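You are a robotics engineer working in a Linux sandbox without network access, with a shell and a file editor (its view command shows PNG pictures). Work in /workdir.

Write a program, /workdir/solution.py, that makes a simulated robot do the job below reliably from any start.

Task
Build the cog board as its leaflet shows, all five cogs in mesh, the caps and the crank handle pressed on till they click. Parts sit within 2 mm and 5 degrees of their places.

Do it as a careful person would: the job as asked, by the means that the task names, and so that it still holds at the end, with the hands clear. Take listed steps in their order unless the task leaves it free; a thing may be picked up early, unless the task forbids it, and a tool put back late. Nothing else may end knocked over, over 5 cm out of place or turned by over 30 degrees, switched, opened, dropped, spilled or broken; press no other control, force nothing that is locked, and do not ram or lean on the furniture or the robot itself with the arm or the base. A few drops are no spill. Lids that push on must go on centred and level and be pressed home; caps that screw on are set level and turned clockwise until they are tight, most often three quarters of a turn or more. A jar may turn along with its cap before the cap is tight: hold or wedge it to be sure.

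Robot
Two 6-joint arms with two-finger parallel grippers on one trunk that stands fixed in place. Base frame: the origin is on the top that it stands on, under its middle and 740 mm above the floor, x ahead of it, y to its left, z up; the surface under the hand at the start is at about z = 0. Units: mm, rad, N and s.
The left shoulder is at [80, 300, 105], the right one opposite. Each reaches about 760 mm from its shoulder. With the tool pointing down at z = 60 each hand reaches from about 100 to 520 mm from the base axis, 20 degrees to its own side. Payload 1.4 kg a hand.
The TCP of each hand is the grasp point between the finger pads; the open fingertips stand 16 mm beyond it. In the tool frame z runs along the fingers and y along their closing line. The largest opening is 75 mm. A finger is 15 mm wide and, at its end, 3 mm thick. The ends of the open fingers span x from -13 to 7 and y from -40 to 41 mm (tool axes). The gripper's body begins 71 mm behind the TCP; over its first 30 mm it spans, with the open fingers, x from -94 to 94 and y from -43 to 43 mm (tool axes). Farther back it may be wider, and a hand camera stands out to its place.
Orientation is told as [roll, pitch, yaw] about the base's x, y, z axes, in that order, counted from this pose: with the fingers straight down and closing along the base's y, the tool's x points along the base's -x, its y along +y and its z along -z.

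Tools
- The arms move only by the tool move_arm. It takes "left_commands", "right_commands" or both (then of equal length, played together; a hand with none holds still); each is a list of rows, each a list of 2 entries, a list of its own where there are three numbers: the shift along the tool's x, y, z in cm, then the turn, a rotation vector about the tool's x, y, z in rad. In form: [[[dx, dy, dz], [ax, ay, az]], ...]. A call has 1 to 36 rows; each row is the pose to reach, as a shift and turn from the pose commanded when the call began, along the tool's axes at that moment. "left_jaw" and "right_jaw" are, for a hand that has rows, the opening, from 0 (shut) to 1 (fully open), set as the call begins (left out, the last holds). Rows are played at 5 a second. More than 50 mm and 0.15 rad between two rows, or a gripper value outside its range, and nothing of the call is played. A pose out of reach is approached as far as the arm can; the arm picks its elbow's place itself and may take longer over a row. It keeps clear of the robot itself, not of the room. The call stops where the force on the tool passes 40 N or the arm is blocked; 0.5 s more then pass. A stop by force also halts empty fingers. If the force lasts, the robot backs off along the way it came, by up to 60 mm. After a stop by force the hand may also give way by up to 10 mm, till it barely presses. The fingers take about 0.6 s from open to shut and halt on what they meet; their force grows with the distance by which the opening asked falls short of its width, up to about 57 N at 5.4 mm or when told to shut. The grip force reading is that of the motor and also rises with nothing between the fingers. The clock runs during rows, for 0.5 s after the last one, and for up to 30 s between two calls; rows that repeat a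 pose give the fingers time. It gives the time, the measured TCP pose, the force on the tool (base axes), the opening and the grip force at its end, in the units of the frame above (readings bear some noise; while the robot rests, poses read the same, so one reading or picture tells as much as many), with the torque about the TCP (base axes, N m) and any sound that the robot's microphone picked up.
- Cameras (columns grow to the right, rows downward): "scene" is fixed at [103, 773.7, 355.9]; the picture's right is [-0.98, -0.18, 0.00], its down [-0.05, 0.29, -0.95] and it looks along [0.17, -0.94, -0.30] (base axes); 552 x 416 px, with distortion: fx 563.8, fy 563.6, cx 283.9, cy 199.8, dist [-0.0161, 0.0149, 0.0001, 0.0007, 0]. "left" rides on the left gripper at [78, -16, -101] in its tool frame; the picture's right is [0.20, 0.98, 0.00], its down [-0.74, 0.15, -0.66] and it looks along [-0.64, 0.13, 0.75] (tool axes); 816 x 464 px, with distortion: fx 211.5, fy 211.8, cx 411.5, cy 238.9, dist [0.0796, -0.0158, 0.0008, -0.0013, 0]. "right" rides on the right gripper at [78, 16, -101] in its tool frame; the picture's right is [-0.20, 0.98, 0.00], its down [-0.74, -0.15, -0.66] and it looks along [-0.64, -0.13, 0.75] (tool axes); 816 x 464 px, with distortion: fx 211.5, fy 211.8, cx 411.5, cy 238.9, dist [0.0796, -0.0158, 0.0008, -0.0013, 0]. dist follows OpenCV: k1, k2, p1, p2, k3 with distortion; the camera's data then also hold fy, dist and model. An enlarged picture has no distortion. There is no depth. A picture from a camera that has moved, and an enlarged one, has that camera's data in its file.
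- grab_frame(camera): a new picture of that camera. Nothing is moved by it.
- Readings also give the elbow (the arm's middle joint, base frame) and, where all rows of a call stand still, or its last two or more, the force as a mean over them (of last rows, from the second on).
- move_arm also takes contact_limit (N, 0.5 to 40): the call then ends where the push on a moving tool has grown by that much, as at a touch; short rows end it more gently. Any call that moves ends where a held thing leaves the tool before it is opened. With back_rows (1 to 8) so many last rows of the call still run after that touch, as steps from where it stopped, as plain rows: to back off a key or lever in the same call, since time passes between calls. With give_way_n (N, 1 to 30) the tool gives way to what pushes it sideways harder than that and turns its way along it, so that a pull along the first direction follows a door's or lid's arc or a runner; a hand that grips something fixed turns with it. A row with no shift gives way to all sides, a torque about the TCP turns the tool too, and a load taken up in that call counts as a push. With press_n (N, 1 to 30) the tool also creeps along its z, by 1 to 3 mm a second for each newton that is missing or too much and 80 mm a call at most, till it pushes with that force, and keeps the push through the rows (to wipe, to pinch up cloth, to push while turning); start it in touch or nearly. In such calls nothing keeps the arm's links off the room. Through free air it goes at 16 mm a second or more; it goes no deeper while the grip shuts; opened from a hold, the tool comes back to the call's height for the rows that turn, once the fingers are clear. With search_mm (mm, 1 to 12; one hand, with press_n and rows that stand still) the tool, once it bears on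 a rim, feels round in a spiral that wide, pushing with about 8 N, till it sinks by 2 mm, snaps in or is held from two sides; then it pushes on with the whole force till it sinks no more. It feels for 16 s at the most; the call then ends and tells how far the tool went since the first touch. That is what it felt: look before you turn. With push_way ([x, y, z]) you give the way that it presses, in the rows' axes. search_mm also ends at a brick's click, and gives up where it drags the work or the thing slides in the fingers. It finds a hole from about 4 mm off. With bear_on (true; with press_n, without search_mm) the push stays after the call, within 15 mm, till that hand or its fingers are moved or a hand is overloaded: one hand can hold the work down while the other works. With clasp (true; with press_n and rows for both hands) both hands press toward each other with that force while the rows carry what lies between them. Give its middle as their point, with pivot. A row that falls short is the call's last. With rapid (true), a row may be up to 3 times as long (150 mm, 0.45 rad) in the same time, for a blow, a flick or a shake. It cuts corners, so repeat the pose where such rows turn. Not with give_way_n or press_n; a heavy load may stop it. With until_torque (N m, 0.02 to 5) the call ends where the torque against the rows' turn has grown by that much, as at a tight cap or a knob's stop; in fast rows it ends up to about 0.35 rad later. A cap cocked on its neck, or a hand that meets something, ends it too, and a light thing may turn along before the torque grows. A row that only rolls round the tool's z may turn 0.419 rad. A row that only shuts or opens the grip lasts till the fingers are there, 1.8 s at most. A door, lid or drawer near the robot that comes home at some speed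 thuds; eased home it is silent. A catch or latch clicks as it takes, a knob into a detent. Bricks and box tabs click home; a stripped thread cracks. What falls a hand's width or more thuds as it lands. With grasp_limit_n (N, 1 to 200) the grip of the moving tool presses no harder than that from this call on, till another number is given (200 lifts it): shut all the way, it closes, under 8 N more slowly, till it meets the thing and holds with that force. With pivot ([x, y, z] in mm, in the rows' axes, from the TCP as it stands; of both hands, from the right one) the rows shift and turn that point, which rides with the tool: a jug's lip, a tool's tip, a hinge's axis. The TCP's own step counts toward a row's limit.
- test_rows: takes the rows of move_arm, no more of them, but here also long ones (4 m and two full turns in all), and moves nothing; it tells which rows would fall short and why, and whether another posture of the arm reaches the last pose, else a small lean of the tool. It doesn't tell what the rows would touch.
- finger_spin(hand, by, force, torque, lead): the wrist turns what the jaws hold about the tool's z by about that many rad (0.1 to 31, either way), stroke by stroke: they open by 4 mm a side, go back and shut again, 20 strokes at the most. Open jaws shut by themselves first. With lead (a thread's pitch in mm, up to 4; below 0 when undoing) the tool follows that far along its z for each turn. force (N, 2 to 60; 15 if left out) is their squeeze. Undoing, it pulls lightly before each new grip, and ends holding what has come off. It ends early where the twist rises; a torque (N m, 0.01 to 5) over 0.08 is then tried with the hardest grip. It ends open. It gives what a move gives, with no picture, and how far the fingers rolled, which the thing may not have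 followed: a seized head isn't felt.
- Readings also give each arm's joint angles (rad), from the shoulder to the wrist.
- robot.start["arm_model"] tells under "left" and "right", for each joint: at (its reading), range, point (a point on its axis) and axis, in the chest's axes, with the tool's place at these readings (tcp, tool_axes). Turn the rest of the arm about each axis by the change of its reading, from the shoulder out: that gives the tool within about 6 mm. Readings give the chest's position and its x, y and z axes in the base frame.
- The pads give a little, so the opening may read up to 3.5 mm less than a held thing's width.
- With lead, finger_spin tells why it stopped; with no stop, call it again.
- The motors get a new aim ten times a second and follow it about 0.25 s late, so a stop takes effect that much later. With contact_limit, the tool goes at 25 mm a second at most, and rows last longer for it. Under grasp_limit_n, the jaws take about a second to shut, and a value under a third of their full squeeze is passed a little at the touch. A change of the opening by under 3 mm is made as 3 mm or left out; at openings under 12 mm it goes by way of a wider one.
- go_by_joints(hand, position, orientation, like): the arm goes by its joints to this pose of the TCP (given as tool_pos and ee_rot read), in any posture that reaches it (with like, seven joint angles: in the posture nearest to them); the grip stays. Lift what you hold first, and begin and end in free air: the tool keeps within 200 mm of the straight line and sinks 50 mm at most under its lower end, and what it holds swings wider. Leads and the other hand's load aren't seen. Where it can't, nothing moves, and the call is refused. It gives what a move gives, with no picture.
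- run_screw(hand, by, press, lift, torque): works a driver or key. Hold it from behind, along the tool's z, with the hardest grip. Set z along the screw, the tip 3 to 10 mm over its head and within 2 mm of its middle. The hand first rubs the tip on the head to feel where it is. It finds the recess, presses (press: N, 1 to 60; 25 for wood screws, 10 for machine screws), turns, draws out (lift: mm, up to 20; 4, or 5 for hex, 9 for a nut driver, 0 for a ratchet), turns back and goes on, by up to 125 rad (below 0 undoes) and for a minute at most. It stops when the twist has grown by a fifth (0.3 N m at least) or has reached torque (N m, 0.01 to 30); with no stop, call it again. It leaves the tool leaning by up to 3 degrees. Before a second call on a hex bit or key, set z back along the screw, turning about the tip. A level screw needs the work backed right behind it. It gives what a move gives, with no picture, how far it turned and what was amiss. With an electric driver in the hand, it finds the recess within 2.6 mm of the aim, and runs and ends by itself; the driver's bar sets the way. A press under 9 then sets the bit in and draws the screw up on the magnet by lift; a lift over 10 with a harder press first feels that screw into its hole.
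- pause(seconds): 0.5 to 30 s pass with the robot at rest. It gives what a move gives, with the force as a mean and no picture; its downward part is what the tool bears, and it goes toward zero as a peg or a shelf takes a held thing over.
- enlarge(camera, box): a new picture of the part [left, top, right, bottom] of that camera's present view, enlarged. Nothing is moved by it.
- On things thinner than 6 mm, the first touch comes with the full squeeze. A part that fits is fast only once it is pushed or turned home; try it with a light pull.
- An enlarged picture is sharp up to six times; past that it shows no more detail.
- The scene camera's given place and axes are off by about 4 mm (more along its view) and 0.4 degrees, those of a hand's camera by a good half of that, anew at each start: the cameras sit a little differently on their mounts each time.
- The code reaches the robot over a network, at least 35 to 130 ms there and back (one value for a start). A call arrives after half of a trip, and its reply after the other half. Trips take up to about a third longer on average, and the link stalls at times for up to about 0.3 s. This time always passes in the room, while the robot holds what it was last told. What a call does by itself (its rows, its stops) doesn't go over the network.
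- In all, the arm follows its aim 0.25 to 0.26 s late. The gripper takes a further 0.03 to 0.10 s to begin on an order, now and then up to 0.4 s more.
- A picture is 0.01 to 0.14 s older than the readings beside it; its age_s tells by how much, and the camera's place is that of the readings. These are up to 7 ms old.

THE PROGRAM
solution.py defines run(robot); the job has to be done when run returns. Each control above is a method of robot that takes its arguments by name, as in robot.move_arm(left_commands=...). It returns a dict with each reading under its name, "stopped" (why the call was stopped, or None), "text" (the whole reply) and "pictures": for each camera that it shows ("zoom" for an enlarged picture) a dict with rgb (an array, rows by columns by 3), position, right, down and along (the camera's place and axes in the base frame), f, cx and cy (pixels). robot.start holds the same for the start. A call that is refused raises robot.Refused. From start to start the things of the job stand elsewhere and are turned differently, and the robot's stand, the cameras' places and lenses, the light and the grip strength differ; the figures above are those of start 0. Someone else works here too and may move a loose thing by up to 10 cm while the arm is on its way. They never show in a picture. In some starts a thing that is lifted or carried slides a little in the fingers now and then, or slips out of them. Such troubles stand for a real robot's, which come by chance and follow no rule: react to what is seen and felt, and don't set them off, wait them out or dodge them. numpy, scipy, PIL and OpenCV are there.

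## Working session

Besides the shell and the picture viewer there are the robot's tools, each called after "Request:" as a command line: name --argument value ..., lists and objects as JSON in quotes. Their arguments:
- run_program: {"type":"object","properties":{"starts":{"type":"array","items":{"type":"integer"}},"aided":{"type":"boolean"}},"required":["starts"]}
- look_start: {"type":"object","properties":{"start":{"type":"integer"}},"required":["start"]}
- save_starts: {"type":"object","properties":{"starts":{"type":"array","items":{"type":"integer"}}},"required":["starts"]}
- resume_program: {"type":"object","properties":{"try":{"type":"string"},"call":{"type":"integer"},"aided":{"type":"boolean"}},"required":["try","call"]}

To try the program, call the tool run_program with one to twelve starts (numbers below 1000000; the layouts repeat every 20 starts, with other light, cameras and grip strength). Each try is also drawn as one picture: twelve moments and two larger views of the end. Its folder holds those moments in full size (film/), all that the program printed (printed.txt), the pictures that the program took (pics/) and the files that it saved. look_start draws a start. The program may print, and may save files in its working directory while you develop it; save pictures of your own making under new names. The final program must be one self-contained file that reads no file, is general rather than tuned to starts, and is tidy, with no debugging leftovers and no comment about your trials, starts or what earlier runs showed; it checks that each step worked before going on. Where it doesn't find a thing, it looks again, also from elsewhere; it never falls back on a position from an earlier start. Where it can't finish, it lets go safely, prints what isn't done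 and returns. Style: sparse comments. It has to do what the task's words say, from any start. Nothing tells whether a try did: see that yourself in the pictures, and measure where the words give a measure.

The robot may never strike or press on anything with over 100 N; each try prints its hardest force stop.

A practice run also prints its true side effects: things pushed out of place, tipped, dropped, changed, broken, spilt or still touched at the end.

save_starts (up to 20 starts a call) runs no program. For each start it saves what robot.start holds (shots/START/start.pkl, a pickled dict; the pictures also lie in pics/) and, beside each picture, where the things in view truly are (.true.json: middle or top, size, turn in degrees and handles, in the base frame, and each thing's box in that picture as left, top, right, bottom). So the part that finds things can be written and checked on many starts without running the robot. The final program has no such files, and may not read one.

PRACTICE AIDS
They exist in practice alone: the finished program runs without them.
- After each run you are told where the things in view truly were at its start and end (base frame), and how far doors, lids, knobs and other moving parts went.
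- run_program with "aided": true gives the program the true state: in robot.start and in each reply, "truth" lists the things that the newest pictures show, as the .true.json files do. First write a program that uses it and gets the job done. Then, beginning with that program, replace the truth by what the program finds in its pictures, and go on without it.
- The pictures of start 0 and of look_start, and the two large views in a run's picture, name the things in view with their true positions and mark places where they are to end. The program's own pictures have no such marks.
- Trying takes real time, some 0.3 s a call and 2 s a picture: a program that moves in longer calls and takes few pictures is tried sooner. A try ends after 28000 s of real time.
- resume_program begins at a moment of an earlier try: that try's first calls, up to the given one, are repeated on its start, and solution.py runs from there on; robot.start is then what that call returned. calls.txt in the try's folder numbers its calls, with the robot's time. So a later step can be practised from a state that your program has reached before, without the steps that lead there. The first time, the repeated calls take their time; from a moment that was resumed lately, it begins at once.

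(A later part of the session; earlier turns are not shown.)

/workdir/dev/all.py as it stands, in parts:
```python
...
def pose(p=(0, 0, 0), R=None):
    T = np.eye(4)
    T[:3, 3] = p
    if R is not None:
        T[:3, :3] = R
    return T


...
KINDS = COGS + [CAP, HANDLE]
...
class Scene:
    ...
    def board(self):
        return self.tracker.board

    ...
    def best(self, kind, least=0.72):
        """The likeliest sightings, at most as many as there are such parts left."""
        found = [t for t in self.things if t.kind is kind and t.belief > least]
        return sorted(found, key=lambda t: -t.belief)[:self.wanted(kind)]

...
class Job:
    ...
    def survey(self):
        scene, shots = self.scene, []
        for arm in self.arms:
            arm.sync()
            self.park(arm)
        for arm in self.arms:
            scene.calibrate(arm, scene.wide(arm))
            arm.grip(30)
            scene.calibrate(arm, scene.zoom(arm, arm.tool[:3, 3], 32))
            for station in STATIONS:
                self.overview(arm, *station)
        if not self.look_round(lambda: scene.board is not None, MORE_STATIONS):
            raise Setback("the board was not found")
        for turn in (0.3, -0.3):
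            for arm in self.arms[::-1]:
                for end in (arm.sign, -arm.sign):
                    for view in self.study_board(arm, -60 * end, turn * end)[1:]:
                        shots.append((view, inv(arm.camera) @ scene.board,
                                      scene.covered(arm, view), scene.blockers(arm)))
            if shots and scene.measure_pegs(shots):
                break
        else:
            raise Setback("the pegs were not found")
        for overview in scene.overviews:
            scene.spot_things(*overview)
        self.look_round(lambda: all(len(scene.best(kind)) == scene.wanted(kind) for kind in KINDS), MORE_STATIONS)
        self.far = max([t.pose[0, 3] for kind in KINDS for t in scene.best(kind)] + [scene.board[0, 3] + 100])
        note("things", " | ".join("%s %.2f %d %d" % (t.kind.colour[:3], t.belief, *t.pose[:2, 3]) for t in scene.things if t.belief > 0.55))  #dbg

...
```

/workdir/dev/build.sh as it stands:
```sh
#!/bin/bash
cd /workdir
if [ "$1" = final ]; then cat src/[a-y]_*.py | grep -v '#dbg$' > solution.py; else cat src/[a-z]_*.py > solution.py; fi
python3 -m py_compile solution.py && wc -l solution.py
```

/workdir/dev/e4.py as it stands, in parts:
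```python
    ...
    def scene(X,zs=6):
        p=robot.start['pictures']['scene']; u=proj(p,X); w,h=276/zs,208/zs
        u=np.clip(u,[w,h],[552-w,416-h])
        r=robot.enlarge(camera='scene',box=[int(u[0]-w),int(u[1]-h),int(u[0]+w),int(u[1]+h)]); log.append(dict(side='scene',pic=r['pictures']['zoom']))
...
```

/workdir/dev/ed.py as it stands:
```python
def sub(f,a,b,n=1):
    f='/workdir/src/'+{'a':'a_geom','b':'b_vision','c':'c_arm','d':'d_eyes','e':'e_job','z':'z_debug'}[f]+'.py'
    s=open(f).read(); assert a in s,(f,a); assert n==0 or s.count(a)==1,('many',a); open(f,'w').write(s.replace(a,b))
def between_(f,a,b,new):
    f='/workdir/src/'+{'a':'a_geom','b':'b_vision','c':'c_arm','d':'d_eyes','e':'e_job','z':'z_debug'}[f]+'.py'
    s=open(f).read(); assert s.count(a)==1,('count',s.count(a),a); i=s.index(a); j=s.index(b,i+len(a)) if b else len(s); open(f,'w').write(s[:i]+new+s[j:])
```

```bash
cd /workdir; cat src/e_job.py | tail -n +331; cat dev/t34.py
```

```text
                T = stance(kind, thing.pose, yaw, tilt)
                cost = self.strain(arm, kind, T, thing.pose, self.obstacles(thing), 30)
                if np.isfinite(cost) and graspable(kind, T, thing.pose) and arm.can_reach(T, 5):
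                    return self.take(arm, thing, yaw, tilt)
        raise Setback("the %s keeps moving" % kind.name)

    def take(self, arm, thing, yaw, tilt):
        scene, kind = self.scene, thing.kind
        T = stance(kind, thing.pose, yaw, tilt)
        arm.travel(raised(T, 5), T[2, 3] + kind.height - kind.tips + 12)
        view = scene.zoom(arm, apply(thing.pose, [0, 0, kind.height / 2]), max(kind.radius, kind.height / 2) + 10)
        loose = 2 if lean(thing.pose) > FALLEN else 1
        fit, P = scene.measure(arm, [view], kind, thing.pose, [1.5 * loose] * 3 + [0.01 * loose ** 2] * 2 + [0.03],
                               [6, 3.5, 2, 1.2, 0.7][2 - loose:])
        if fit.quality < 0.55:
            raise Setback("the %s is not between the fingers" % kind.name)
        thing.pose = P
        T = stance(kind, P, yaw, tilt)
        arm.line(T)
        arm.settle(arm.goal(T), PADS, [0.9, 0.9, 1.0, 0.02, 0.02, 0.1])
        grasp = inv(arm.tool) @ P
        arm.grip(0)
        note("grip", kind.name, arm.width, grasp[:3, 3])  #dbg
        if not arm.holds(kind):
            raise Setback("the grip on the %s failed" % kind.name)
        scene.things.remove(thing)
        arm.load, arm.grasp, arm.doubts = kind, squared(grasp), 0
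        self.draw_off(arm)

    def slide(self, arm, level, turn=0.0):
        """Moves the load straight up or down, and holds it level."""
        arm.creep(spin(heading(arm.held) + turn, np.r_[arm.held[:2, 3], level]) @ inv(arm.grasp))
        note("lower", "%.1f %.2f" % (level, turn), (inv(self.scene.board) @ arm.held)[:3, 3], "lean %.1f" % np.degrees(lean(arm.held)), arm.force)  #dbg

    def draw_off(self, arm):
        """Lifts a load off its peg in short steps; one that keeps jamming would lift the board, and is left on."""
        scene, jams = self.scene, 0
        if norm(scene.pegs - (inv(scene.board) @ arm.held)[:2, 3], axis=1).min() > 5:
            return
        for _ in range(12):
            z = arm.held[2, 3]
            if z > STUD_TOP + 8:
                return
            self.slide(arm, z + 9)
            if arm.weight > 4:
                self.slide(arm, z - 9)
                jams += 1
            if jams > 2:
                break
        thing = Thing(arm.load, arm.load.at_rest(arm.held), 1)
        scene.things.append(thing)
        self.withdraw(arm)
        raise Setback("the %s sticks on its peg" % thing.kind.name)

    def withdraw(self, arm, room=10):
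        """Eases off, opens if there is a load, and rises clear."""
        kind, arm.load = arm.load, None
        arm.play([(arm.aim + arm.q) / 2, arm.q])
        if kind:
            arm.grip(kind.width + room)
        arm.travel(arm.model(arm.above(arm.joints, max(self.height(arm), arm.tool[2, 3] + 25))), arm.tool[2, 3] + 25)
        if not arm.synced:
            arm.sync()

    def set_down(self, arm, seat=None):
        """Leaves the load on bare ground, from where it can go on to the seat if one is given."""
        scene, kind = self.scene, arm.load
        self.overview(arm, 40)
        T = self.free_spot(arm, seat)
        self.rests.append(T)
        note("spot", T[:3, 3], "lean %.2f slant %.2f" % (lean(T), slant(arm.tool, arm.held)))  #dbg
        arm.travel(raised(T, 15) @ inv(arm.grasp), self.height(arm))
        scene.see_load(arm, [scene.zoom(arm, apply(arm.held, [0, 0, 12]), kind.radius + 25)])
        arm.line(raised(T, 8) @ inv(arm.grasp))
        arm.creep(raised(T, -5) @ inv(arm.grasp))
        note("rest", arm.held[:3, 3], "lean %.1f" % np.degrees(lean(arm.held)), arm.force)  #dbg
        scene.things.append(Thing(kind, kind.at_rest(T), 1))
        self.withdraw(arm, 24)

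    # putting on

    def sight(self, arm, seat):
        """Measures the board, the load, and the cog that the load has to match."""
        scene, kind = self.scene, seat.kind
        target = apply(scene.place(seat), [0, 0, seat.depth])
        load = apply(arm.held, [0, 0, 8]) if arm.load else target
        radius = norm(load - target) / 2 + (kind.radius + 22 if kind.teeth else 45 if kind is HANDLE else 26)
        views = [scene.wide(arm), scene.zoom(arm, (load + target) / 2, radius)]
        if arm.load and not scene.see_load(arm, views[1:]):
            raise Setback("the %s cannot be made out in the fingers" % kind.name)
        if not scene.see_board(arm, views):
            raise Setback("the board is not in sight")
        if kind is HANDLE or kind.teeth and seat.peg:
            scene.see_seat(arm, views, scene.seats[max(seat.peg - 1, 0)])

    def line_up(self, arm, seat, target, tolerance):
        """Brings the load, or else the fingertips, down to where the tool pose target() has them."""
        for _ in range(3):
            before = target()
            self.hover(arm, before)
            self.sight(arm, seat)
            if apart(before, target()) < 15:
                break
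        for attempt in range(5):
            point = arm.grasp[:3, 3] if arm.load else np.array([0, 0, TIP])
            goal = arm.goal(target())
            sink = np.eye(6)[1] / norm(target()[:2, 3] - arm.base[:2])
            ready = arm.model(goal - 8.5 * sink)
            miss = apply(arm.tool, point) - apply(ready, point)
            note("miss", miss)  #dbg
            if norm(miss) < 5 + attempt:
                arm.settle(goal, point, tolerance, later=[1])
                note("settled", apply(inv(self.scene.board) @ arm.tool, point), "peg", self.scene.goal(seat)[:2, 3])  #dbg
                arm.dip(goal + 3.7 * sink)
                note("engaged", apply(inv(self.scene.board) @ arm.tool, point))  #dbg
                self.scene.tracker.loosen_board(1, 0.005)
                return
            arm.travel(ready, min(arm.tool[2, 3], ready[2, 3] + 22))
            self.sight(arm, seat)
        raise Setback("the %s could not be lined up" % seat.name)

    def put_on(self, arm, seat):
        scene, kind = self.scene, seat.kind
        chosen = heading(inv(scene.board) @ self.best_turn(arm, seat)[1])

        def target():
            turn = chosen - heading(scene.goal(seat))
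            turn -= wrap(turn, 2 * PI / kind.teeth) if kind.teeth else 0
            return scene.place(seat) @ spin(turn, [0, 0, seat.depth + 1.2]) @ inv(arm.grasp)

        arm.snapped = arm.mate.snapped = False
        self.line_up(arm, seat, target, COG_TOLERANCE if kind.teeth else CAP_TOLERANCE)
        if kind.teeth:
            self.slide_down(arm, seat)
        else:
            self.slide(arm, seat.level + 1)
            self.press(arm, (6, 10))
            if not arm.snapped and arm.held[2, 3] > seat.level + 5:
                raise Setback("the %s missed its pin" % seat.name)
            self.press(arm, range(13, 32, 3))
        seat.pose = spin(heading(inv(scene.board) @ arm.held), scene.goal(seat)[:3, 3])
        self.withdraw(arm)
        if kind.teeth:
            views = [scene.wide(arm), scene.zoom(arm, apply(scene.place(seat), [0, 0, 12]), kind.radius + 25)]
            seat.done = scene.see_board(arm, views) and scene.see_seat(arm, views, seat)
            if seat.done and seat.turn_cost > 10 and abs(wrap(heading(seat.pose) - heading(scene.goal(seat)))) > 0.07:
                seat.turn_cost *= 0.65
                scene.vacate(seat)

    def slide_down(self, arm, seat):
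        """Lowers a cog along its peg; if its teeth keep landing on those of its neighbour, it is rocked."""
        seat.tries += 1
        rocks = [-0.26, 0.2, -0.14, 0.07] if seat.tries > 2 else []
        stalls = 0
        while arm.held[2, 3] > seat.level + 0.8:
            z = arm.held[2, 3]
            turn = rocks.pop() if stalls > 1 else 0.0
            self.slide(arm, max(z - 9, seat.level - 2.5), turn)
            stalls = stalls + 1 if z - arm.held[2, 3] < 0.7 else 0
            if stalls and z < seat.level + 5:
                return
            if stalls > 1 and not (rocks and z < seat.level + DISC + 5):
                self.draw_off(arm)
                raise Setback("the %s does not go down its peg" % seat.name)

    def press(self, arm, forces):
        """Pushes harder and harder till a snap is heard."""
        for force in forces:
            if arm.snapped or not arm.synced:
                return
            try:
                arm.push(force)
            except Setback as trouble:
                print(trouble)
            note("press", force, (inv(self.scene.board) @ (arm.held if arm.load else arm.tool))[:3, 3], arm.force, _extra(arm.text))  #dbg

    def push_home(self, seat):
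        """Presses a cap or the handle that is not yet home with the shut fingertips."""
        scene, kind = self.scene, seat.kind

        def tips(yaw, tilt):
            return tool_pose(apply(scene.place(seat), [0, 0, kind.height]), yaw, tilt) @ pose([0, 0, -TIP])

        seat.pushes += 1
        obstacles = self.obstacles(seat)
        cost, arm, yaw, tilt = min(
            ((self.strain(arm, kind, tips(yaw, tilt), scene.place(seat), obstacles, 25) + 3 * abs(tilt), arm, yaw, tilt)
             for arm in self.arms for yaw in YAWS for tilt in (0, 0.15, -0.2)), key=lambda option: option[0])
        if np.isinf(cost):
            raise Setback("the %s is out of reach" % seat.name)
        self.hover(arm, tips(yaw, tilt), 0)
        self.line_up(arm, seat, lambda: tips(yaw, tilt), [0.6, 0.6, 2, 0.02, 0.02, 0.1])
        self.press(arm, (5, 10, 15, 19, 23, 27, 30, 33, 36, 39, 42))
        self.withdraw(arm)

    def inspect(self, seat):
        """Looks again at a cog that did not seem to sit right; if it does not, it is to be put on anew."""
        scene = self.scene
        for arm in sorted(self.arms, key=lambda arm: apart(scene.place(seat), pose(arm.base))):
            views = self.study_board(arm, scene.pegs[seat.peg, 1], 0)
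            seat.done = bool(views) and scene.see_seat(arm, views, seat)
            if seat.done:
                return
        scene.vacate(seat)

    # the whole job

    def advance(self, seat):
        """Takes the next step toward having a seat filled."""
        arm = self.active()
        if seat.pose is not None:
            (self.inspect if seat.kind.teeth else self.push_home)(seat)
        elif arm.load is None:
            self.fetch(self.choose(seat), seat)
        elif arm.doubts > 1 or slant(arm.tool, arm.held) > MOST_SLANT or self.best_turn(arm, seat)[0] > 15:
            self.set_down(arm, seat)
            seat.turn_cost *= 0.65
        else:
            self.put_on(arm, seat)

    def finished(self, seat):
        """Whether there is no more to do at a seat; a cap or the handle is home once it was heard to snap."""
        if seat.pose is not None and not seat.kind.teeth:
            seat.done = any(arm.snapped for arm in self.arms)
        return seat.done or seat.pushes >= 3

    def recover(self, arm):
        """Brings an arm back into free air and finds out whether it still holds its load."""
        if arm.load:
            arm.grip(0)
            if not arm.holds(arm.load):
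                print("the %s has slipped out" % arm.load.name)
                arm.load = None
        if not arm.load:
            arm.grip(max(arm.width + 5, 34))
        arm.back_off()
        self.station(arm, np.clip(-arm.sign * np.degrees(arm.q[0]), -55, 70))

    def persist(self, step, done, setbacks):
        """Repeats a step till done() holds, or too much has gone wrong."""
        for _ in range(3 * setbacks):
            if done() or not setbacks:
                break
            try:
                for arm in self.arms:
                    if self.troubled and arm not in self.parked:
                        self.recover(arm)
                self.troubled = False
                step()
            except (Setback, self.robot.Refused, np.linalg.LinAlgError) as trouble:
                print(trouble)
                note("SETBACK", trouble)  #dbg
                self.troubled, setbacks = True, setbacks - 1
                self.tried, self.failed = [], self.failed + self.tried
        return done()

    def let_go(self):
        arm = self.active()
        if arm.load:
            self.set_down(arm)
        for arm in self.arms:
            self.park(arm)

    def stand_clear(self):
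        return self.persist(self.let_go, lambda: len(self.parked) == 2, 4)

    def build(self):
        seats = self.scene.seats
        if self.persist(self.survey, lambda: self.far > 0, 3):
            for seat in seats:
                note("=====", seat.name)  #dbg
                self.persist(lambda: self.advance(seat), lambda: self.finished(seat), 10)
                if not seat.done and (seat.kind.teeth or not self.stand_clear()):
                    break
        self.stand_clear()
        return [seat.name for seat in seats if not seat.done]


def run(robot):
    missing = Job(robot).build()
    print("Not done: " + ", ".join(missing) if missing else "The cog board is built.")
from lib import *
import lib,types
PEGS=np.array([[-9.1,90.7],[19.6,37],[-8.3,-11.5],[23.8,-63.2],[-4.2,-111.5]])
def setup(k):
    class Rb: start=pickle.load(open('../shots/%d/start.pkl'%(1000+k),'rb'))
    job=Job(Rb); S=job.scene; O={}
    for f in glob.glob('../shots/%d/**/*.true.json'%(1000+k),recursive=True):
        for o in json.load(open(f))['things']: O[(o['name'],tuple(o['centre'][:2]))]=o
    for o in O.values():
        if o['name']=='cog board': S.tracker.board=spin(0,[*o['centre'][:2],0])
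    S.pegs=PEGS.copy()
    for o in O.values():
        for kind in KINDS:
            if o['name'].startswith(kind.colour+' ') and 'tray' not in o['name']: S.things.append(Thing(kind,spin(np.radians(o['yaw']),[*o['centre'][:2],4]),1.1))
    for a in job.arms: a.error[:]=0
    return job
def front(job,arm,kind,T):
    w=forward(arm.base,inverse(arm.base,T),True)[1][3]; q=inverse(arm.base,T)
    return max(apply(T,job.hands[kind])[:,0].max(),w[0,3]+45,apply(w,[0,0,74])[0]+70*abs(np.cos(q[0])))-job.scene.board[0,3]
if __name__=='__main__':
  for k in range(20):
    job=setup(k); S=job.scene; b=S.board[:2,3]
    xs=sorted(t.pose[0,3] for t in S.things); job.far=xs[-int(sys.argv[1])]
    line='%2d far %3d |'%(k,job.far-b[0])
    for seat in S.seats[:5]:
        T=[t for t in S.things if t.kind is seat.kind]
        if T and seat.kind.colour in('blue','orange'):
            r=job.routes(T[0],seat)[0]; G=stance(T[0].kind,T[0].pose,r[2],r[3]); line+=' %s c%.1f t%.2f f%d |'%(seat.kind.colour[:2],r[0],r[3],front(job,r[1],seat.kind,G))
        seat.pose=S.goal(seat)
    caps=[t for t in S.things if t.kind is CAP]; H=[t for t in S.things if t.kind is HANDLE]
    for th,seat in [(max(caps,key=lambda t:t.pose[0,3]),S.seats[8])]+[(h,S.seats[10]) for h in H]:
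        if seat.kind is HANDLE:
            for s in S.seats[5:10]: s.pose=S.goal(s)
        R=job.routes(th,seat)
        def f(r):
            G=stance(th.kind,th.pose,r[2],r[3]); a=r[1]
            try: Hh=a.model(a.above(a.goal(G),108)); H2=a.model(a.above(a.goal(G),88+(18 if th.kind is CAP else 43)))
            except Setback: return (0,999,999)
            return tuple(int(front(job,a,th.kind,X)) for X in (G,Hh,H2))
        r=R[0]; alt=min([x for x in R if x[0]<8] or R[:1],key=lambda x:max(f(x)))
        line+=' %s (%d %d) c%.1f %s y%3d t%.2f f%s best c%.1f y%3d t%.2f f%s |'%(th.kind.name[:3],*(th.pose[:2,3]-b),r[0],r[1].side[0],np.degrees(r[2]),r[3],f(r),alt[0],np.degrees(alt[2]),alt[3],f(alt))
    print(line)
```

```bash
cd /workdir; cat src/d_eyes.py; cat src/z_debug.py
```

```text
# ---------------------------------------------------------------- what is where

class Thing:
    """A loose part as last seen."""

    def __init__(self, kind, T, score):
        self.kind, self.pose, self.score, self.sightings = kind, T, score, 1

    @property
    def belief(self):
        """Far sightings count less: the leaflet behind the board shows the parts too."""
        return self.score + 0.08 * min(self.sightings - 1, 2) - max(self.pose[0, 3] - 470, 0) / 300


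class Seat:
    """A place on the board; `pose` is that of the part in it, in the board's frame.

    `turn_cost` counts against putting a cog in turned by whole teeth from what the leaflet shows.
    """

    def __init__(self, kind, peg, level, entry):
        self.kind, self.peg, self.level = kind, peg, level
        self.depth = entry - level
        self.lift = self.depth + 22
        self.exact = kind is COGS[0]
        self.turn_cost = 20.0 * self.exact
        self.name = kind.name if kind is not CAP else "cap over the " + COGS[peg].name
        self.pose, self.done = None, False
        self.tries = self.pushes = 0


class Scene:
    """Keeps track of the board and the parts through the hand cameras."""

    def __init__(self, robot, arms):
        self.robot, self.arms = robot, arms
        self.tracker = Tracker(arms)
        self.pegs, self.peg_doubt = None, None
        self.things, self.overviews, self.lost = [], [], set()
        self.seats = [Seat(kind, k, BOARD_TOP, STUD_TOP) for k, kind in enumerate(COGS)]
        self.seats += [Seat(CAP, k, SHOULDER, STUD_TOP) for k in range(5)]
        self.seats.append(Seat(HANDLE, 0, BOARD_TOP + 12, BOARD_TOP + PIN_TOP))

    @property
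    def board(self):
        return self.tracker.board

    def filled(self):
        return [seat for seat in self.seats if seat.pose is not None]

    def vacate(self, seat):
        """Counts the part in a seat as loose again."""
        self.things.append(Thing(seat.kind, self.board @ seat.pose, 0.8))
        seat.pose, seat.done = None, False

    def ground(self, p):
        on_board = self.board is not None and (np.abs(apply(inv(self.board), p)[:2]) < BOARD_HALF).all()
        return BOARD_TOP if on_board else 2.0

    def goal(self, seat):
        """Where a seat's part belongs on the board; cogs turned to mesh, the crank as in the leaflet."""
        if seat.kind is HANDLE:
            return pose(np.r_[apply(self.seats[0].pose, [CRANK, 0, 0])[:2], seat.level])
        phase = -PI / 2
        if seat.kind.teeth and seat.peg:
            mate = self.seats[seat.peg - 1]
            line = bearing(self.pegs[seat.peg] - self.pegs[mate.peg])
            phase = line + PI + (PI - wrap((heading(mate.pose) - line) * mate.kind.teeth)) / seat.kind.teeth
        return spin(phase, np.r_[self.pegs[seat.peg], seat.level])

    def place(self, seat):
        return self.board @ self.goal(seat)

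    # pictures

    def wide(self, arm):
        return self.take(arm, self.robot.grab_frame(camera=arm.side)["pictures"][arm.side])

    def zoom(self, arm, centre, radius):
        """An enlarged picture of a ball round a point of the room."""
        lens = self.robot.start["pictures"][arm.side]
        X = apply(inv(arm.camera), centre)
        x = X[:2] / max(X[2], 30)
        u = x * (1 + lens["dist"][0] * min(x @ x, 2)) * lens["f"] + [lens["cx"], lens["cy"]]
        size = np.array(lens["rgb"].shape[1::-1])
        half = size / 2 / np.clip(size[1] / 2 / (radius * lens["f"] / max(X[2], 30) * np.sqrt(1 + x @ x)), 1.5, 5)
        u = np.clip(u, half, size - half)
        box = [int(v) for v in np.r_[np.ceil(u - half), u + half]]
        return self.take(arm, self.robot.enlarge(camera=arm.side, box=box)["pictures"]["zoom"])

    def take(self, arm, picture):
        arm.arrive(camera_pose(picture) @ inv(arm.told_mount), arm.q)
        self.tracker.arm_moved(arm)
        return View(picture, arm.gain)

    def blockers(self, arm, board=None, but=None):
        """Convex bodies that may hide things from this camera."""
        tool = inv(arm.mount)
        out = [(planes, tool @ T) for planes, T in hand_hulls(arm.width)]
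        if arm.load is not None and but is not arm:
            out += [(planes, tool @ arm.grasp) for planes in arm.load.hulls]
        if self.board is not None:
            board = inv(arm.camera) @ self.board if board is None else board
            out += [(planes, board @ seat.pose) for seat in self.filled() if seat is not but
                    for planes in seat.kind.hulls]
        return out

    def covered(self, arm, view):
        mask = hand_mask(view, inv(arm.mount), arm.width)
        if arm.load is not None:
            mask |= arm.load.mesh.mask(view, inv(arm.mount) @ arm.grasp)
        return mask

    def calibrate(self, arm, view):
        """Corrects the camera's place on the hand from the fingers' outline."""
        T = inv(arm.mount)
        roots = hull([(x, y, z) for x in (-100, 8) for y in (-90, 90) for z in (-70, -38)])
        fit = Fit([view], [(Mesh(*[solid[1:] for solid in fingers(arm.width)]), "dark")], T, arm.mount_doubt,
                  [(roots, T)], [6, 4, 2.5, 1.5, 1, 0.7])
        note("mount", arm.side, fit.quality, fit.seen, between(arm.told_mount, inv(fit.pose)))  #dbg
        snap("mount", [view], [(Mesh(*fingers(arm.width)), fit.pose)])  #dbg
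        if fit.quality > 0.4:
            arm.mount, arm.mount_doubt = inv(fit.pose), fit.covariance + np.diag([0.3] * 3 + [0] * 3) ** 2

    # the board

    def fit_board(self, arm, views):
        T, H, covariance = self.tracker.predict(arm, arm.joints)
        doubt = np.sqrt(np.trace(covariance[:3, :3]) + 200 ** 2 * np.trace(covariance[3:, 3:]))
        reaches = [r for r in (70, 50, 50, 40, 28, 20, 14, 10, 6, 3.5, 2, 1.2, 0.8) if r < max(2.2 * doubt, 7)]
        layers = BOARD + ([] if self.pegs is None else [(Mesh(*[lathe(PEG, p, 20) for p in self.pegs]), None)])
        fit = Fit(views, layers, T, covariance, self.blockers(arm, T), reaches)
        share = (fit.agree + 3) / (fit.seen + 3)
        fit.good = (fit.agree[0] > 60 and share[0] > 0.7 and share[1] > 0.3 and share[-1] > 0.3 and fit.surprise < 9
                    and np.trace(fit.covariance[:3, :3]) < 3 ** 2)
        fit.accept = lambda: self.tracker.update(arm, arm.joints, H, covariance, fit)
        note("board", arm.side, fit.good, fit.agree, fit.seen, "doubt %.1f surprise %.1f" % (doubt, fit.surprise), np.sqrt(np.diag(fit.covariance))[:3])  #dbg
        return fit

    def see_board(self, arm, views):
        """Updates the board's pose, searching for it anew if it is not where it was."""
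        tracker = self.tracker
        before = tracker.board, tracker.P.copy()
        fit = None
        if self.board is not None:
            for shift in (0.2, 5):
                tracker.loosen_board(shift, shift / 150)
                fit = self.fit_board(arm, views)
                if fit.good:
                    break
        if fit is None or not fit.good:
            tries = []
            for T in guess_board(views[0], arm.camera, self.covered(arm, views[0])):
                tracker.reset_board(T)
                fit = self.fit_board(arm, views)
                if fit.good and (fit.agree[1] > 15 or fit.agree[2:].sum() > 80):
                    tries.append((fit, tracker.board))
            if not tries:
                tracker.board, tracker.P = before
                snap("noboard", views, [] if fit is None else [(m, fit.pose) for m, _ in BOARD])  #dbg
                return False
            fit, tracker.board = max(tries, key=lambda t: 2 * t[0].agree.sum() - t[0].seen.sum())
        fit.accept()
        if self.pegs is not None:
            self.refine_pegs(views, fit.pose, self.blockers(arm))
        return True

    def refine_pegs(self, views, board, blockers):
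        found = np.zeros(5, bool)
        for k, peg in enumerate(self.pegs):
            T = board @ pose(np.r_[peg, 0])
            fit = Fit(views, [(PEG_MESH, None)], T, spread(T, [1, 1, 0.05, 1e-4, 1e-4, 1e-4]), blockers, [2, 1.2, 0.8])
            if fit.agree[0] > 15 and fit.quality > 0.5:
                axes = board[:3, :2]
                noise = np.linalg.inv(axes.T @ fit.information[:3, :3] @ axes + 0.1 * np.eye(2)) + 0.2 ** 2 * np.eye(2)
                doubt = self.peg_doubt[k] + 0.2 ** 2 * np.eye(2)
                gain = doubt @ np.linalg.inv(doubt + noise)
                self.pegs[k] = peg + gain @ ((inv(board) @ fit.pose)[:2, 3] - peg)
                self.peg_doubt[k], found[k] = doubt - gain @ doubt, True
        return found

    def measure_pegs(self, shots):
        """Finds the pegs in enlarged pictures of the board; true if all five are confirmed."""
        self.pegs = find_pegs([shot[:3] for shot in shots])
        self.peg_doubt = np.array([np.eye(2)] * 5)
        found = sum(self.refine_pegs([view], T, blockers).astype(int) for view, T, _, blockers in shots)
        links = norm(np.diff(self.pegs, axis=0), axis=1)
        note("pegs", self.pegs.ravel(), links, found)  #dbg
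        for view, T, _, blockers in shots: snap("pegs", [view], [(PEG_MESH, T @ pose(np.r_[p, 0])) for p in self.pegs])  #dbg
        if found.min() < 2 or np.abs(links - LINKS_BETWEEN_PEGS).max() > 1.5:
            self.pegs = None
        return self.pegs is not None

    # the parts

    def find(self, view, camera, covered, kind, attitudes=None):
        """Loose parts of a kind in a picture; once one has been lost, also those that have fallen over."""
        lost, board = kind in self.lost, inv(camera) @ self.board
        known = [(seat.kind.mesh, board @ seat.pose) for seat in self.filled() if seat.kind is kind or not lost]
        for mesh, T in known + [(STRIP, board)] * (kind.colour == "red"):
            covered = covered | cv2.dilate(mesh.mask(view, T), BRUSH)
        return find_parts(view, camera, covered, kind, self.ground, attitudes or kind.upright + kind.fallen * lost)

    def spot_things(self, arm, joints, view, covered):
        for kind in filter(self.wanted, KINDS):
            for score, T in self.find(view, arm.model(joints) @ arm.mount, covered, kind):
                same = [t for t in self.things if t.kind is kind and apart(t.pose, T) < 25]
                if not same:
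                    self.things.append(Thing(kind, T, score))
                    continue
                same[0].sightings += score > 0.65 and apart(same[0].pose, T) < 12
                if score > same[0].score:
                    same[0].pose, same[0].score = T, score
        view.masks.clear()

    def wanted(self, kind):
        return sum(seat.kind is kind and seat.pose is None for seat in self.seats)

    def best(self, kind, least=0.72):
        """The likeliest sightings, at most as many as there are such parts left."""
        found = [t for t in self.things if t.kind is kind and t.belief > least]
        return sorted(found, key=lambda t: -t.belief)[:self.wanted(kind)]

    def measure(self, arm, views, kind, T, sigma, reaches, but=None):
        """Fits a part near the pose T of the room; gives the fit and the pose."""
        T = inv(arm.camera) @ T
        fit = Fit(views, kind.layers, T, spread(T, sigma), self.blockers(arm, but=but), reaches)
        snap(kind.colour, views, [(kind.mesh, fit.pose)], self.blockers(arm, but=but))  #dbg
        note("measure", kind.name, "%.2f" % fit.quality, fit.seen, (arm.camera @ fit.pose)[:3, 3], "lean %.1f" % np.degrees(lean(arm.camera @ fit.pose)), np.sqrt(np.diag(fit.covariance))[:3])  #dbg
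        return fit, arm.camera @ fit.pose

    def see_thing(self, arm, thing):
        """Looks closely at a loose part and updates its pose; false if it is not about."""
        kind, view = thing.kind, self.wide(arm)
        covered = self.covered(arm, view)
        self.spot_things(arm, arm.joints, view, covered)
        self.things.remove(thing)
        found = [(apart(T, thing.pose) - 60 * score, T) for score, T in self.find(view, arm.camera, covered, kind)
                 if apart(T, thing.pose) < 140]
        for _, T in sorted(found, key=lambda f: f[0])[:2]:
            close = self.zoom(arm, apply(T, [0, 0, kind.height / 2]), max(kind.radius, kind.height / 2) + 14)
            fit, T = self.study_thing(arm, close, kind, T)
            if fit.quality > 0.65:
                thing.pose = arm.camera @ turn_to_pin(close, fit.pose) if kind is COGS[0] else T
                thing.score = 1 + fit.quality
                self.things = [t for t in self.things
                               if t.kind is not kind or self.wanted(kind) > 1 and apart(t.pose, T) > 18] + [thing]
                return True
        return False

    def study_thing(self, arm, view, kind, near):
        """Fits a loose part as standing upright or, if that explains the picture badly, as fallen."""
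        def guesses(attitudes, within):
            found = self.find(view, arm.camera, self.covered(arm, view), kind, list(attitudes))
            return sorted((T for _, T in found if apart(T, near) < within), key=lambda T: apart(T, near))[:1]

        start = (guesses(kind.upright, 12) + [near])[0]
        best = self.measure(arm, [view], kind, start, [5, 5, 4, 0.015, 0.015, 0.1], [4, 2.5, 1.5, 1, 0.7])
        least = max(best[0].quality + 0.08, 0.75)
        for group in np.array_split(kind.fallen, 4) if least < 0.95 else []:
            for start in guesses(group, kind.height + 12):
                fit, T = self.measure(arm, [view], kind, start, [10] * 3 + [0.2] * 3,
                                      [5, 5, 4, 4, 3, 3, 2, 1.5, 1, 0.7])
                if fit.quality > least:
                    best, least = (fit, T), fit.quality
        return best

    def see_load(self, arm, views):
        """Updates how the part sits in the fingers."""
        kind, tool, fits = arm.load, inv(arm.mount), []
        slid = [(3, R, [9, 6, 4, 2.5, 1.5, 1, 0.6]) for R in kind.upright[::3]]
        for loose, R, reaches in [(1, np.eye(3), [3, 2, 1.2, 0.8, 0.6])] + slid:
            sigma = np.array([1.2 * loose, 0.5, 1.2 * loose, 0.008, 0.015 * loose ** 2, 0.03 * loose])
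            fit = Fit(views, kind.layers, tool @ squared(arm.grasp) @ pose(R=R), spread(tool, sigma),
                      self.blockers(arm, but=arm), reaches, margin=0.6)
            note("load", kind.name, "%.2f" % fit.quality, fit.seen, "surprise %.1f" % fit.surprise, between(arm.grasp, arm.mount @ fit.pose) * [1, 1, 1, 57, 57, 57], np.sqrt(np.diag(fit.covariance))[:3])  #dbg
            fits.append(fit)
            if fit.quality > 0.7 and fit.surprise < 4:
                break
        fit = max(fits[1:] or fits, key=lambda each: each.quality)
        snap("load", views, [(kind.mesh, fit.pose)], self.blockers(arm, but=arm))  #dbg
        if fit.quality > 0.55:
            arm.grasp = arm.mount @ (turn_to_pin(views[-1], fit.pose, True) if kind is COGS[0] else fit.pose)
        arm.doubts = 0 if fit.quality > 0.55 else arm.doubts + 1
        return not arm.doubts

    def see_seat(self, arm, views, seat):
        """Measures the cog in a seat and updates its turn; true if it is down and level."""
        for share, least in ((0, 0.55), (1 / 3, 0.7), (-1 / 3, 0.7)):
            T = self.board @ seat.pose @ spin(share * 2 * PI / seat.kind.teeth)
            fit, T = self.measure(arm, views, seat.kind, T, [0.6, 0.6, 2, 0.02, 0.02, 0.1], [3.5, 2, 1.2, 0.8], seat)
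            if fit.quality > least:
                break
        else:
            return False
        if seat.exact:
            T = arm.camera @ turn_to_pin(views[-1], fit.pose, True)
        T = inv(self.board) @ T
        off = T[:3, 3] - self.goal(seat)[:3, 3]
        note("seat", seat.name, off, "lean %.1f turn %.1f" % (np.degrees(lean(T)), np.degrees(wrap(heading(T) - heading(seat.pose)))))  #dbg
        good = norm(off[:2]) < 2 and abs(off[2]) < 3 and lean(T) < 0.08
        if good:
            seat.pose = spin(heading(T), np.r_[T[:2, 3], seat.level])
        return good


import pickle as _pk, os as _os, time as _tm
_D = dict(n=0, t=0.0, calls=[], log=[], k=0, save=True, fits=[])
np.set_printoptions(precision=2, suppress=True, linewidth=250)
def note(*a):
    line = "[%d %.0fs] " % (_D["n"], _D["t"]) + " ".join(("%.2f" % x if isinstance(x, float) else str(x)) for x in a)
    if not _D["log"] or line != _D["log"][-1]: _D["log"].append(line)
def _extra(text): return [l for l in text.split("\n") if not l.startswith(("left_", "right_", "chest", "time_s", "left joints", "right joints"))]
def trace(arm, reply, part):
    if _extra(reply["text"]) or reply["stopped"]: note("REPLY", reply["stopped"], _extra(reply["text"]), arm.width)
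def snap(name, views, items, blockers=()):
    if not _D["save"]: return
    v = views[-1]; im = np.clip(v.image, 0, 255).astype(np.uint8)[..., ::-1].copy()
    for mesh, T in items:
        P, u, n = mesh.outline(v, T)
        for p in u[~hidden(apply(T, P), blockers, 0.6)]: cv2.circle(im, tuple(int(x) for x in np.round(p * 16)), 10, (255, 0, 255) if name in ("load", "white", "yellow", "green") else (255, 255, 0), -1, cv2.LINE_AA, 4)
    _D["k"] += 1; cv2.imwrite("d%03d_%02d_%s.jpg" % (_D["n"], _D["k"] % 100, name), im, [cv2.IMWRITE_JPEG_QUALITY, 88])
_view_init, _fit_init = View.__init__, Fit.__init__
def _vi(s, picture, *a, **k):
    s.src = picture.get("src"); _view_init(s, picture, *a, **k)
def _fi(s, views, layers, prior, covariance, blockers, reaches, **k):
    _fit_init(s, views, layers, prior, covariance, blockers, reaches, **k)
    import sys
    f = sys._getframe(1)
    if _D["save"]: _D["fits"].append(dict(n=_D["n"], who=f.f_code.co_name, by=f.f_back.f_code.co_name, views=[v.src for v in views], colours=[c for _, c in layers], meshes=[m.__dict__ for m, _ in layers], prior=prior, cov=covariance, blockers=blockers, reaches=reaches, kw=k, pose=s.pose, quality=s.quality))
View.__init__, Fit.__init__ = _vi, _fi
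class record:
    def __init__(s, r): s.r = r; s.start = r.start; s.Refused = r.Refused; _D["start"] = r.start
    def __getattr__(s, name):
        def call(**kw):
            out = getattr(s.r, name)(**kw); _D["n"] += 1; _D["t"] = out.get("time_s", _D["t"])
            keep = {k: v for k, v in out.items() if k != "pictures"}
            for c, p in out.get("pictures", {}).items(): p["src"] = (_D["n"] - 1, c, kw.get("camera"))
            keep["pictures"] = {c: {**{k: v for k, v in p.items() if k != "rgb"}, "png": cv2.imencode(".png", p["rgb"])[1] if _D["save"] else None} for c, p in out.get("pictures", {}).items()}
            _D["calls"].append((name, kw, keep)); return out
        return call
_run = run
def run(robot):
    try: _run(record(robot))
    finally:
        if _D["save"]:
            open("log.txt", "w").write("\n".join(_D["log"]) + "\n")
            _pk.dump((_D["start"], _D["calls"]), open("rec.pkl", "wb"))
            _pk.dump(_D["fits"], open("fits.pkl", "wb"))
            print("calls", _D["n"], "cpu %.0f" % _tm.process_time())

import json as _js, re as _re
def _scenario():
    try: return _js.load(open("/workdir/dev/test.json")).get(_re.search(r"start(\d+)", _os.getcwd()).group(1), {})
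    except Exception: return {}
_S = _scenario()
_put_on, _set_down, _press, _job_init = Job.put_on, Job.set_down, Job.press, Job.__init__
def _ji(s, robot):
    _job_init(s, robot); print("scenario", _S) if _S else None
def _po(s, arm, seat):
    k = str(s.scene.seats.index(seat)); d = _S.get("drop", {}).pop(k, None)
    if d:
        share, height, tilt, yaw = d[:4]
        start, goal = arm.held, s.scene.place(seat)
        p = start[:3, 3] * (1 - share) + goal[:3, 3] * share + np.r_[d[4:6] or [0, 0], 0]; p[2] = height
        a = bearing(p - arm.base) + yaw
        for t in (tilt, tilt * .8, tilt * .6, 0):
            T = pose(p, rot([-np.sin(a) * -t, np.cos(a) * -t, 0]) @ arm.tool[:3, :3] @ np.eye(3))
            T = pose(p, rot(np.array([-np.sin(a), np.cos(a), 0]) * -t) @ rot([0, 0, bearing(p - arm.base) - bearing(arm.tool[:3, 3] - arm.base)]) @ arm.tool[:3, :3])
            if arm.solve(T) is not None: break
        arm.travel(T, s.height(arm)); note("TESTDROP", seat.name, p, t)
        arm.grip(75); arm.grip(0)
        raise Setback("test drop")
    _D["seat"] = k
    return _put_on(s, arm, seat)
def _pr(s, arm, forces):
    if arm.load and _D.get("seat") in _S.get("weak", []): forces = [3] if forces[0] < 10 else []
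    return _press(s, arm, forces)
Job.put_on, Job.press, Job.__init__ = _po, _pr, _ji
_see_seat = Scene.see_seat
def _ss(s, arm, views, seat):
    k = str(s.seats.index(seat))
    if _S.get("blind", {}).get(k, 0) > 0 and not seat.done:
        _S["blind"][k] -= 1; note("TESTBLIND", seat.name); return False
    return _see_seat(s, arm, views, seat)
Scene.see_seat = _ss
_slide_down = Job.slide_down
def _sd(s, arm, seat):
    t = _S.get("twist", {}).pop(str(s.scene.seats.index(seat)), None)
    if t:
        s.slide(arm, arm.held[2, 3] - 9); s.slide(arm, arm.held[2, 3] - 2, t); arm.grasp = arm.grasp @ spin(-t); note("TESTTWIST", t)
    return _slide_down(s, arm, seat)
Job.slide_down = _sd
_draw_off = Job.draw_off
def _do(s, arm):
    on = arm.load.teeth and norm(s.scene.pegs - (inv(s.scene.board) @ arm.held)[:2, 3], axis=1).min() < 5 and arm.held[2, 3] < 50
    t = _S.get("cock", {}).pop(str(COGS.index(arm.load)), None) if on else None
    if t:
        arm.grasp = pose(arm.grasp[:3, 3], rot([t[0], t[1], 0]) @ arm.grasp[:3, :3]); note("TESTCOCK", t)
    return _draw_off(s, arm)
Job.draw_off = _do
```

```bash
cd /workdir/dev; cp -r ../src src_034; python3 - <<'E'
from ed import *
sub('e','''        self.far = max([t.pose[0, 3] for kind in KINDS for t in scene.best(kind)] + [scene.board[0, 3] + 100])
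''','''        depths = sorted(t.pose[0, 3] for kind in KINDS for t in scene.best(kind))
        self.far = max(depths[:-1] + [scene.board[0, 3]])
''')
E
./build.sh; python3 t34.py 2 | cut -c1-250; cat t33.py
```

```text
1958 solution.py
 0 far 138 | bl c2.6 t0.42 f182 | or c1.1 t0.00 f164 | cap (138 -255) c2.2 r y270 t0.00 f(203, 203, 203) best c6.8 y105 t-0.50 f(190, 190, 190) | han (138 -345) c2.1 r y270 t0.15 f(199, 199, 199) best c2.4 y  0 t0.42 f(191, 191, 191) |
 1 far 137 | bl c1.6 t0.15 f193 | or c1.1 t0.00 f167 | cap (137 -267) c2.2 r y  0 t0.42 f(190, 190, 190) best c6.6 y105 t-0.50 f(189, 189, 189) | han (149 -356) c2.8 r y  0 t0.42 f(202, 202, 202) best c2.8 y  0 t0.42 f(202, 202, 202) |
 2 far 145 | bl c2.6 t0.42 f182 | or c1.1 t0.00 f171 | cap (145 -265) c2.1 r y270 t0.00 f(210, 210, 210) best c7.0 y105 t-0.50 f(197, 197, 197) | han (153 -354) c2.6 r y  0 t0.42 f(206, 206, 206) best c2.6 y  0 t0.42 f(206, 206, 206) |
 3 far 137 | bl c1.6 t0.15 f192 | or c1.5 t0.15 f145 | cap (137 -266) c2.5 r y 75 t0.30 f(199, 199, 199) best c7.4 y105 t-0.50 f(189, 179, 179) | han (141 -356) c10.2 r y105 t-0.62 f(190, 190, 190) best c10.2 y105 t-0.62 f(190, 190, 190) |
 4 far 144 | bl c1.9 t0.30 f192 | or c1.2 t0.00 f165 | cap (144 -246) c1.6 r y270 t0.00 f(204, 204, 204) best c2.3 y  0 t0.42 f(197, 197, 197) | han (159 -334) c3.3 r y  0 t0.42 f(212, 212, 212) best c3.3 y  0 t0.42 f(212, 212, 212) |
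 5 far 149 | bl c2.6 t0.42 f182 | or c1.1 t0.00 f178 | cap (153 -278) c2.2 r y  0 t0.42 f(206, 206, 206) best c7.3 y105 t-0.50 f(205, 205, 205) | han (149 -368) c2.2 r y270 t0.15 f(209, 209, 194) best c2.5 y  0 t0.42 f(202, 202, 202) |
 6 far 144 | bl c1.8 t0.15 f201 | or c1.2 t0.00 f174 | cap (144 -247) c2.3 r y  0 t0.42 f(197, 197, 197) best c6.8 y105 t-0.50 f(196, 196, 196) | han (150 -337) c2.5 r y  0 t0.42 f(203, 203, 203) best c7.9 y255 t-0.50 f(202, 202, 202) |
 7 far 153 | bl c2.6 t0.42 f182 | or c1.1 t0.00 f180 | cap (155 -276) c2.2 r y  0 t0.42 f(208, 208, 208) best c7.3 y105 t-0.50 f(207, 207, 207) | han (153 -366) c2.2 r y285 t0.30 f(213, 213, 213) best c2.5 y  0 t0.42 f(206, 206, 206) |
 8 far 144 | bl c1.3 t0.15 f201 | or c1.3 t0.15 f159 | cap (153 -285) c2.5 r y  0 t0.42 f(206, 206, 206) best c6.8 y105 t-0.50 f(205, 205, 205) | han (144 -374) c2.5 r y  0 t0.42 f(197, 197, 197) best c2.5 y  0 t0.42 f(197, 197, 197) |
 9 far 148 | bl c1.8 t0.15 f204 | or c1.2 t0.00 f180 | cap (150 -265) c2.3 r y  0 t0.42 f(203, 203, 203) best c6.8 y105 t-0.50 f(202, 202, 202) | han (148 -355) c2.5 r y  0 t0.42 f(201, 201, 201) best c7.7 y255 t-0.50 f(200, 200, 200) |
10 far 148 | bl c1.5 t0.15 f202 | or c1.3 t0.15 f151 | cap (148 -280) c2.4 r y  0 t0.42 f(201, 201, 201) best c6.9 y105 t-0.50 f(200, 200, 200) | han (148 -370) c2.5 r y  0 t0.42 f(201, 201, 201) best c2.5 y  0 t0.42 f(201, 201, 201) |
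11 far 160 | bl c1.8 t0.15 f204 | or c1.3 t0.00 f199 | cap (169 -266) c2.5 r y  0 t0.42 f(222, 222, 222) best c7.0 y105 t-0.50 f(221, 221, 221) | han (160 -356) c2.5 r y  0 t0.42 f(213, 213, 213) best c2.5 y  0 t0.42 f(213, 213, 213) |
12 far 148 | bl c2.6 t0.42 f182 | or c1.1 t0.00 f183 | cap (158 -282) c2.5 r y  0 t0.42 f(211, 211, 211) best c7.7 y105 t-0.50 f(210, 210, 210) | han (148 -372) c2.2 r y285 t0.30 f(207, 207, 207) best c2.5 y  0 t0.42 f(201, 201, 201) |
13 far 149 | bl c1.8 t0.15 f204 | or c1.2 t0.00 f179 | cap (149 -238) c2.3 r y  0 t0.42 f(202, 202, 202) best c6.7 y105 t-0.50 f(201, 201, 201) | han (149 -328) c2.5 r y  0 t0.42 f(202, 202, 202) best c7.6 y255 t-0.50 f(201, 201, 201) |
14 far 161 | bl c1.8 t0.15 f204 | or c1.2 t0.00 f192 | cap (161 -257) c2.3 r y  0 t0.42 f(214, 214, 214) best c6.8 y105 t-0.50 f(213, 213, 213) | han (168 -346) c2.6 r y  0 t0.42 f(221, 221, 221) best c2.6 y  0 t0.42 f(221, 221, 221) |
15 far 158 | bl c1.5 t0.15 f202 | or c1.4 t0.15 f164 | cap (158 -250) c2.4 r y  0 t0.42 f(211, 211, 211) best c6.9 y105 t-0.50 f(210, 210, 210) | han (160 -340) c2.6 r y  0 t0.42 f(213, 213, 213) best c2.6 y  0 t0.42 f(213, 213, 213) |
16 far 138 | bl c2.1 t0.30 f190 | or c1.1 t0.00 f166 | cap (138 -255) c2.2 r y  0 t0.42 f(191, 191, 191) best c6.8 y105 t-0.50 f(190, 190, 190) | han (138 -345) c2.4 r y  0 t0.42 f(191, 191, 191) best c7.7 y255 t-0.50 f(190, 190, 180) |
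17 far 159 | bl c1.5 t0.15 f202 | or c1.4 t0.15 f177 | cap (171 -276) c2.8 r y  0 t0.42 f(224, 224, 224) best c7.3 y105 t-0.50 f(223, 223, 223) | han (159 -366) c2.6 r y  0 t0.42 f(212, 212, 212) best c2.6 y  0 t0.42 f(212, 212, 212) |
18 far 143 | bl c1.4 t0.15 f202 | or c1.1 t0.00 f170 | cap (143 -268) c2.2 r y  0 t0.42 f(196, 196, 196) best c6.5 y105 t-0.50 f(195, 195, 195) | han (143 -358) c2.4 r y  0 t0.42 f(196, 196, 196) best c7.9 y255 t-0.50 f(195, 195, 195) |
19 far 155 | bl c1.9 t0.30 f192 | or c1.3 t0.00 f176 | cap (155 -251) c1.8 r y270 t0.00 f(215, 199, 199) best c2.3 y  0 t0.42 f(208, 208, 208) | han (169 -340) c3.3 r y  0 t0.42 f(222, 222, 222) best c3.3 y  0 t0.42 f(222, 222, 222) |
from lib import *
import os,re
B={}
for k in range(20):
    for f in glob.glob('../shots/%d/**/*.true.json'%(1000+k),recursive=True):
        for o in json.load(open(f))['things']:
            if o['name']=='cog board': B[k]=np.array(o['centre'])
print({k:v[:2].tolist() for k,v in B.items()})
base=np.array([60,-300,105.]); H=hand_points(20)
rows=[]
for d in sorted(glob.glob('../runs/02[3-9]*')+glob.glob('../runs/03*')):
    if not os.path.exists(d+'/rec.pkl'): continue
    k=int(d.split('start')[1])%20; b=B[k]
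    start,calls=pickle.load(open(d+'/rec.pkl','rb'))
    for n,(name,kw,out) in enumerate(calls,1):
        if name!='move_arm' or 'right_commands' not in kw: continue
        T=pose(out['right_tool_pos'],Rotation.from_euler('xyz',out['right_ee_rot']).as_matrix()@DOWN)
        if T[0,3]<b[0]+60: continue
        q=inverse(base,T)
        if q is None: continue
        ch=forward(base,q,True)[1]; w=ch[3]
        m=re.search(r'(\w+) leant on something, up to (\d+)',out['text'])
        j5=apply(w,[0,0,74]); hp=apply(T,H); i=hp[:,0].argmax()
        rows.append((os.path.basename(d),n,int(m.group(2)) if m else 0,*(T[:2,3]-b[:2]),T[2,3],*(w[:2,3]-b[:2]),*(j5[:2]-b[:2]),*(hp[i,:2]-b[:2]),np.degrees(q[0]),np.degrees(q[4])))
pickle.dump(rows,open('post.pkl','wb'))
def show(r): print('%-14s %3d F%2d tool %4d %4d %3d | wrist %4d %4d | j5 %4d %4d | hand %4d %4d | q0 %3d q4 %3d'%r)
for r in rows:
    if r[2] and not r[0].endswith('121'): show(r)
print()
seen=set()
for r in sorted(rows,key=lambda r:-r[8]):
    if not r[2] and -330<r[9]<-110 and r[0] not in seen and len(seen)<22: seen.add(r[0]); show(r)
print()
seen=set()
for r in sorted(rows,key=lambda r:-r[10]):
    if not r[2] and -330<r[11]<-110 and r[0] not in seen and len(seen)<10: seen.add(r[0]); show(r)
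```

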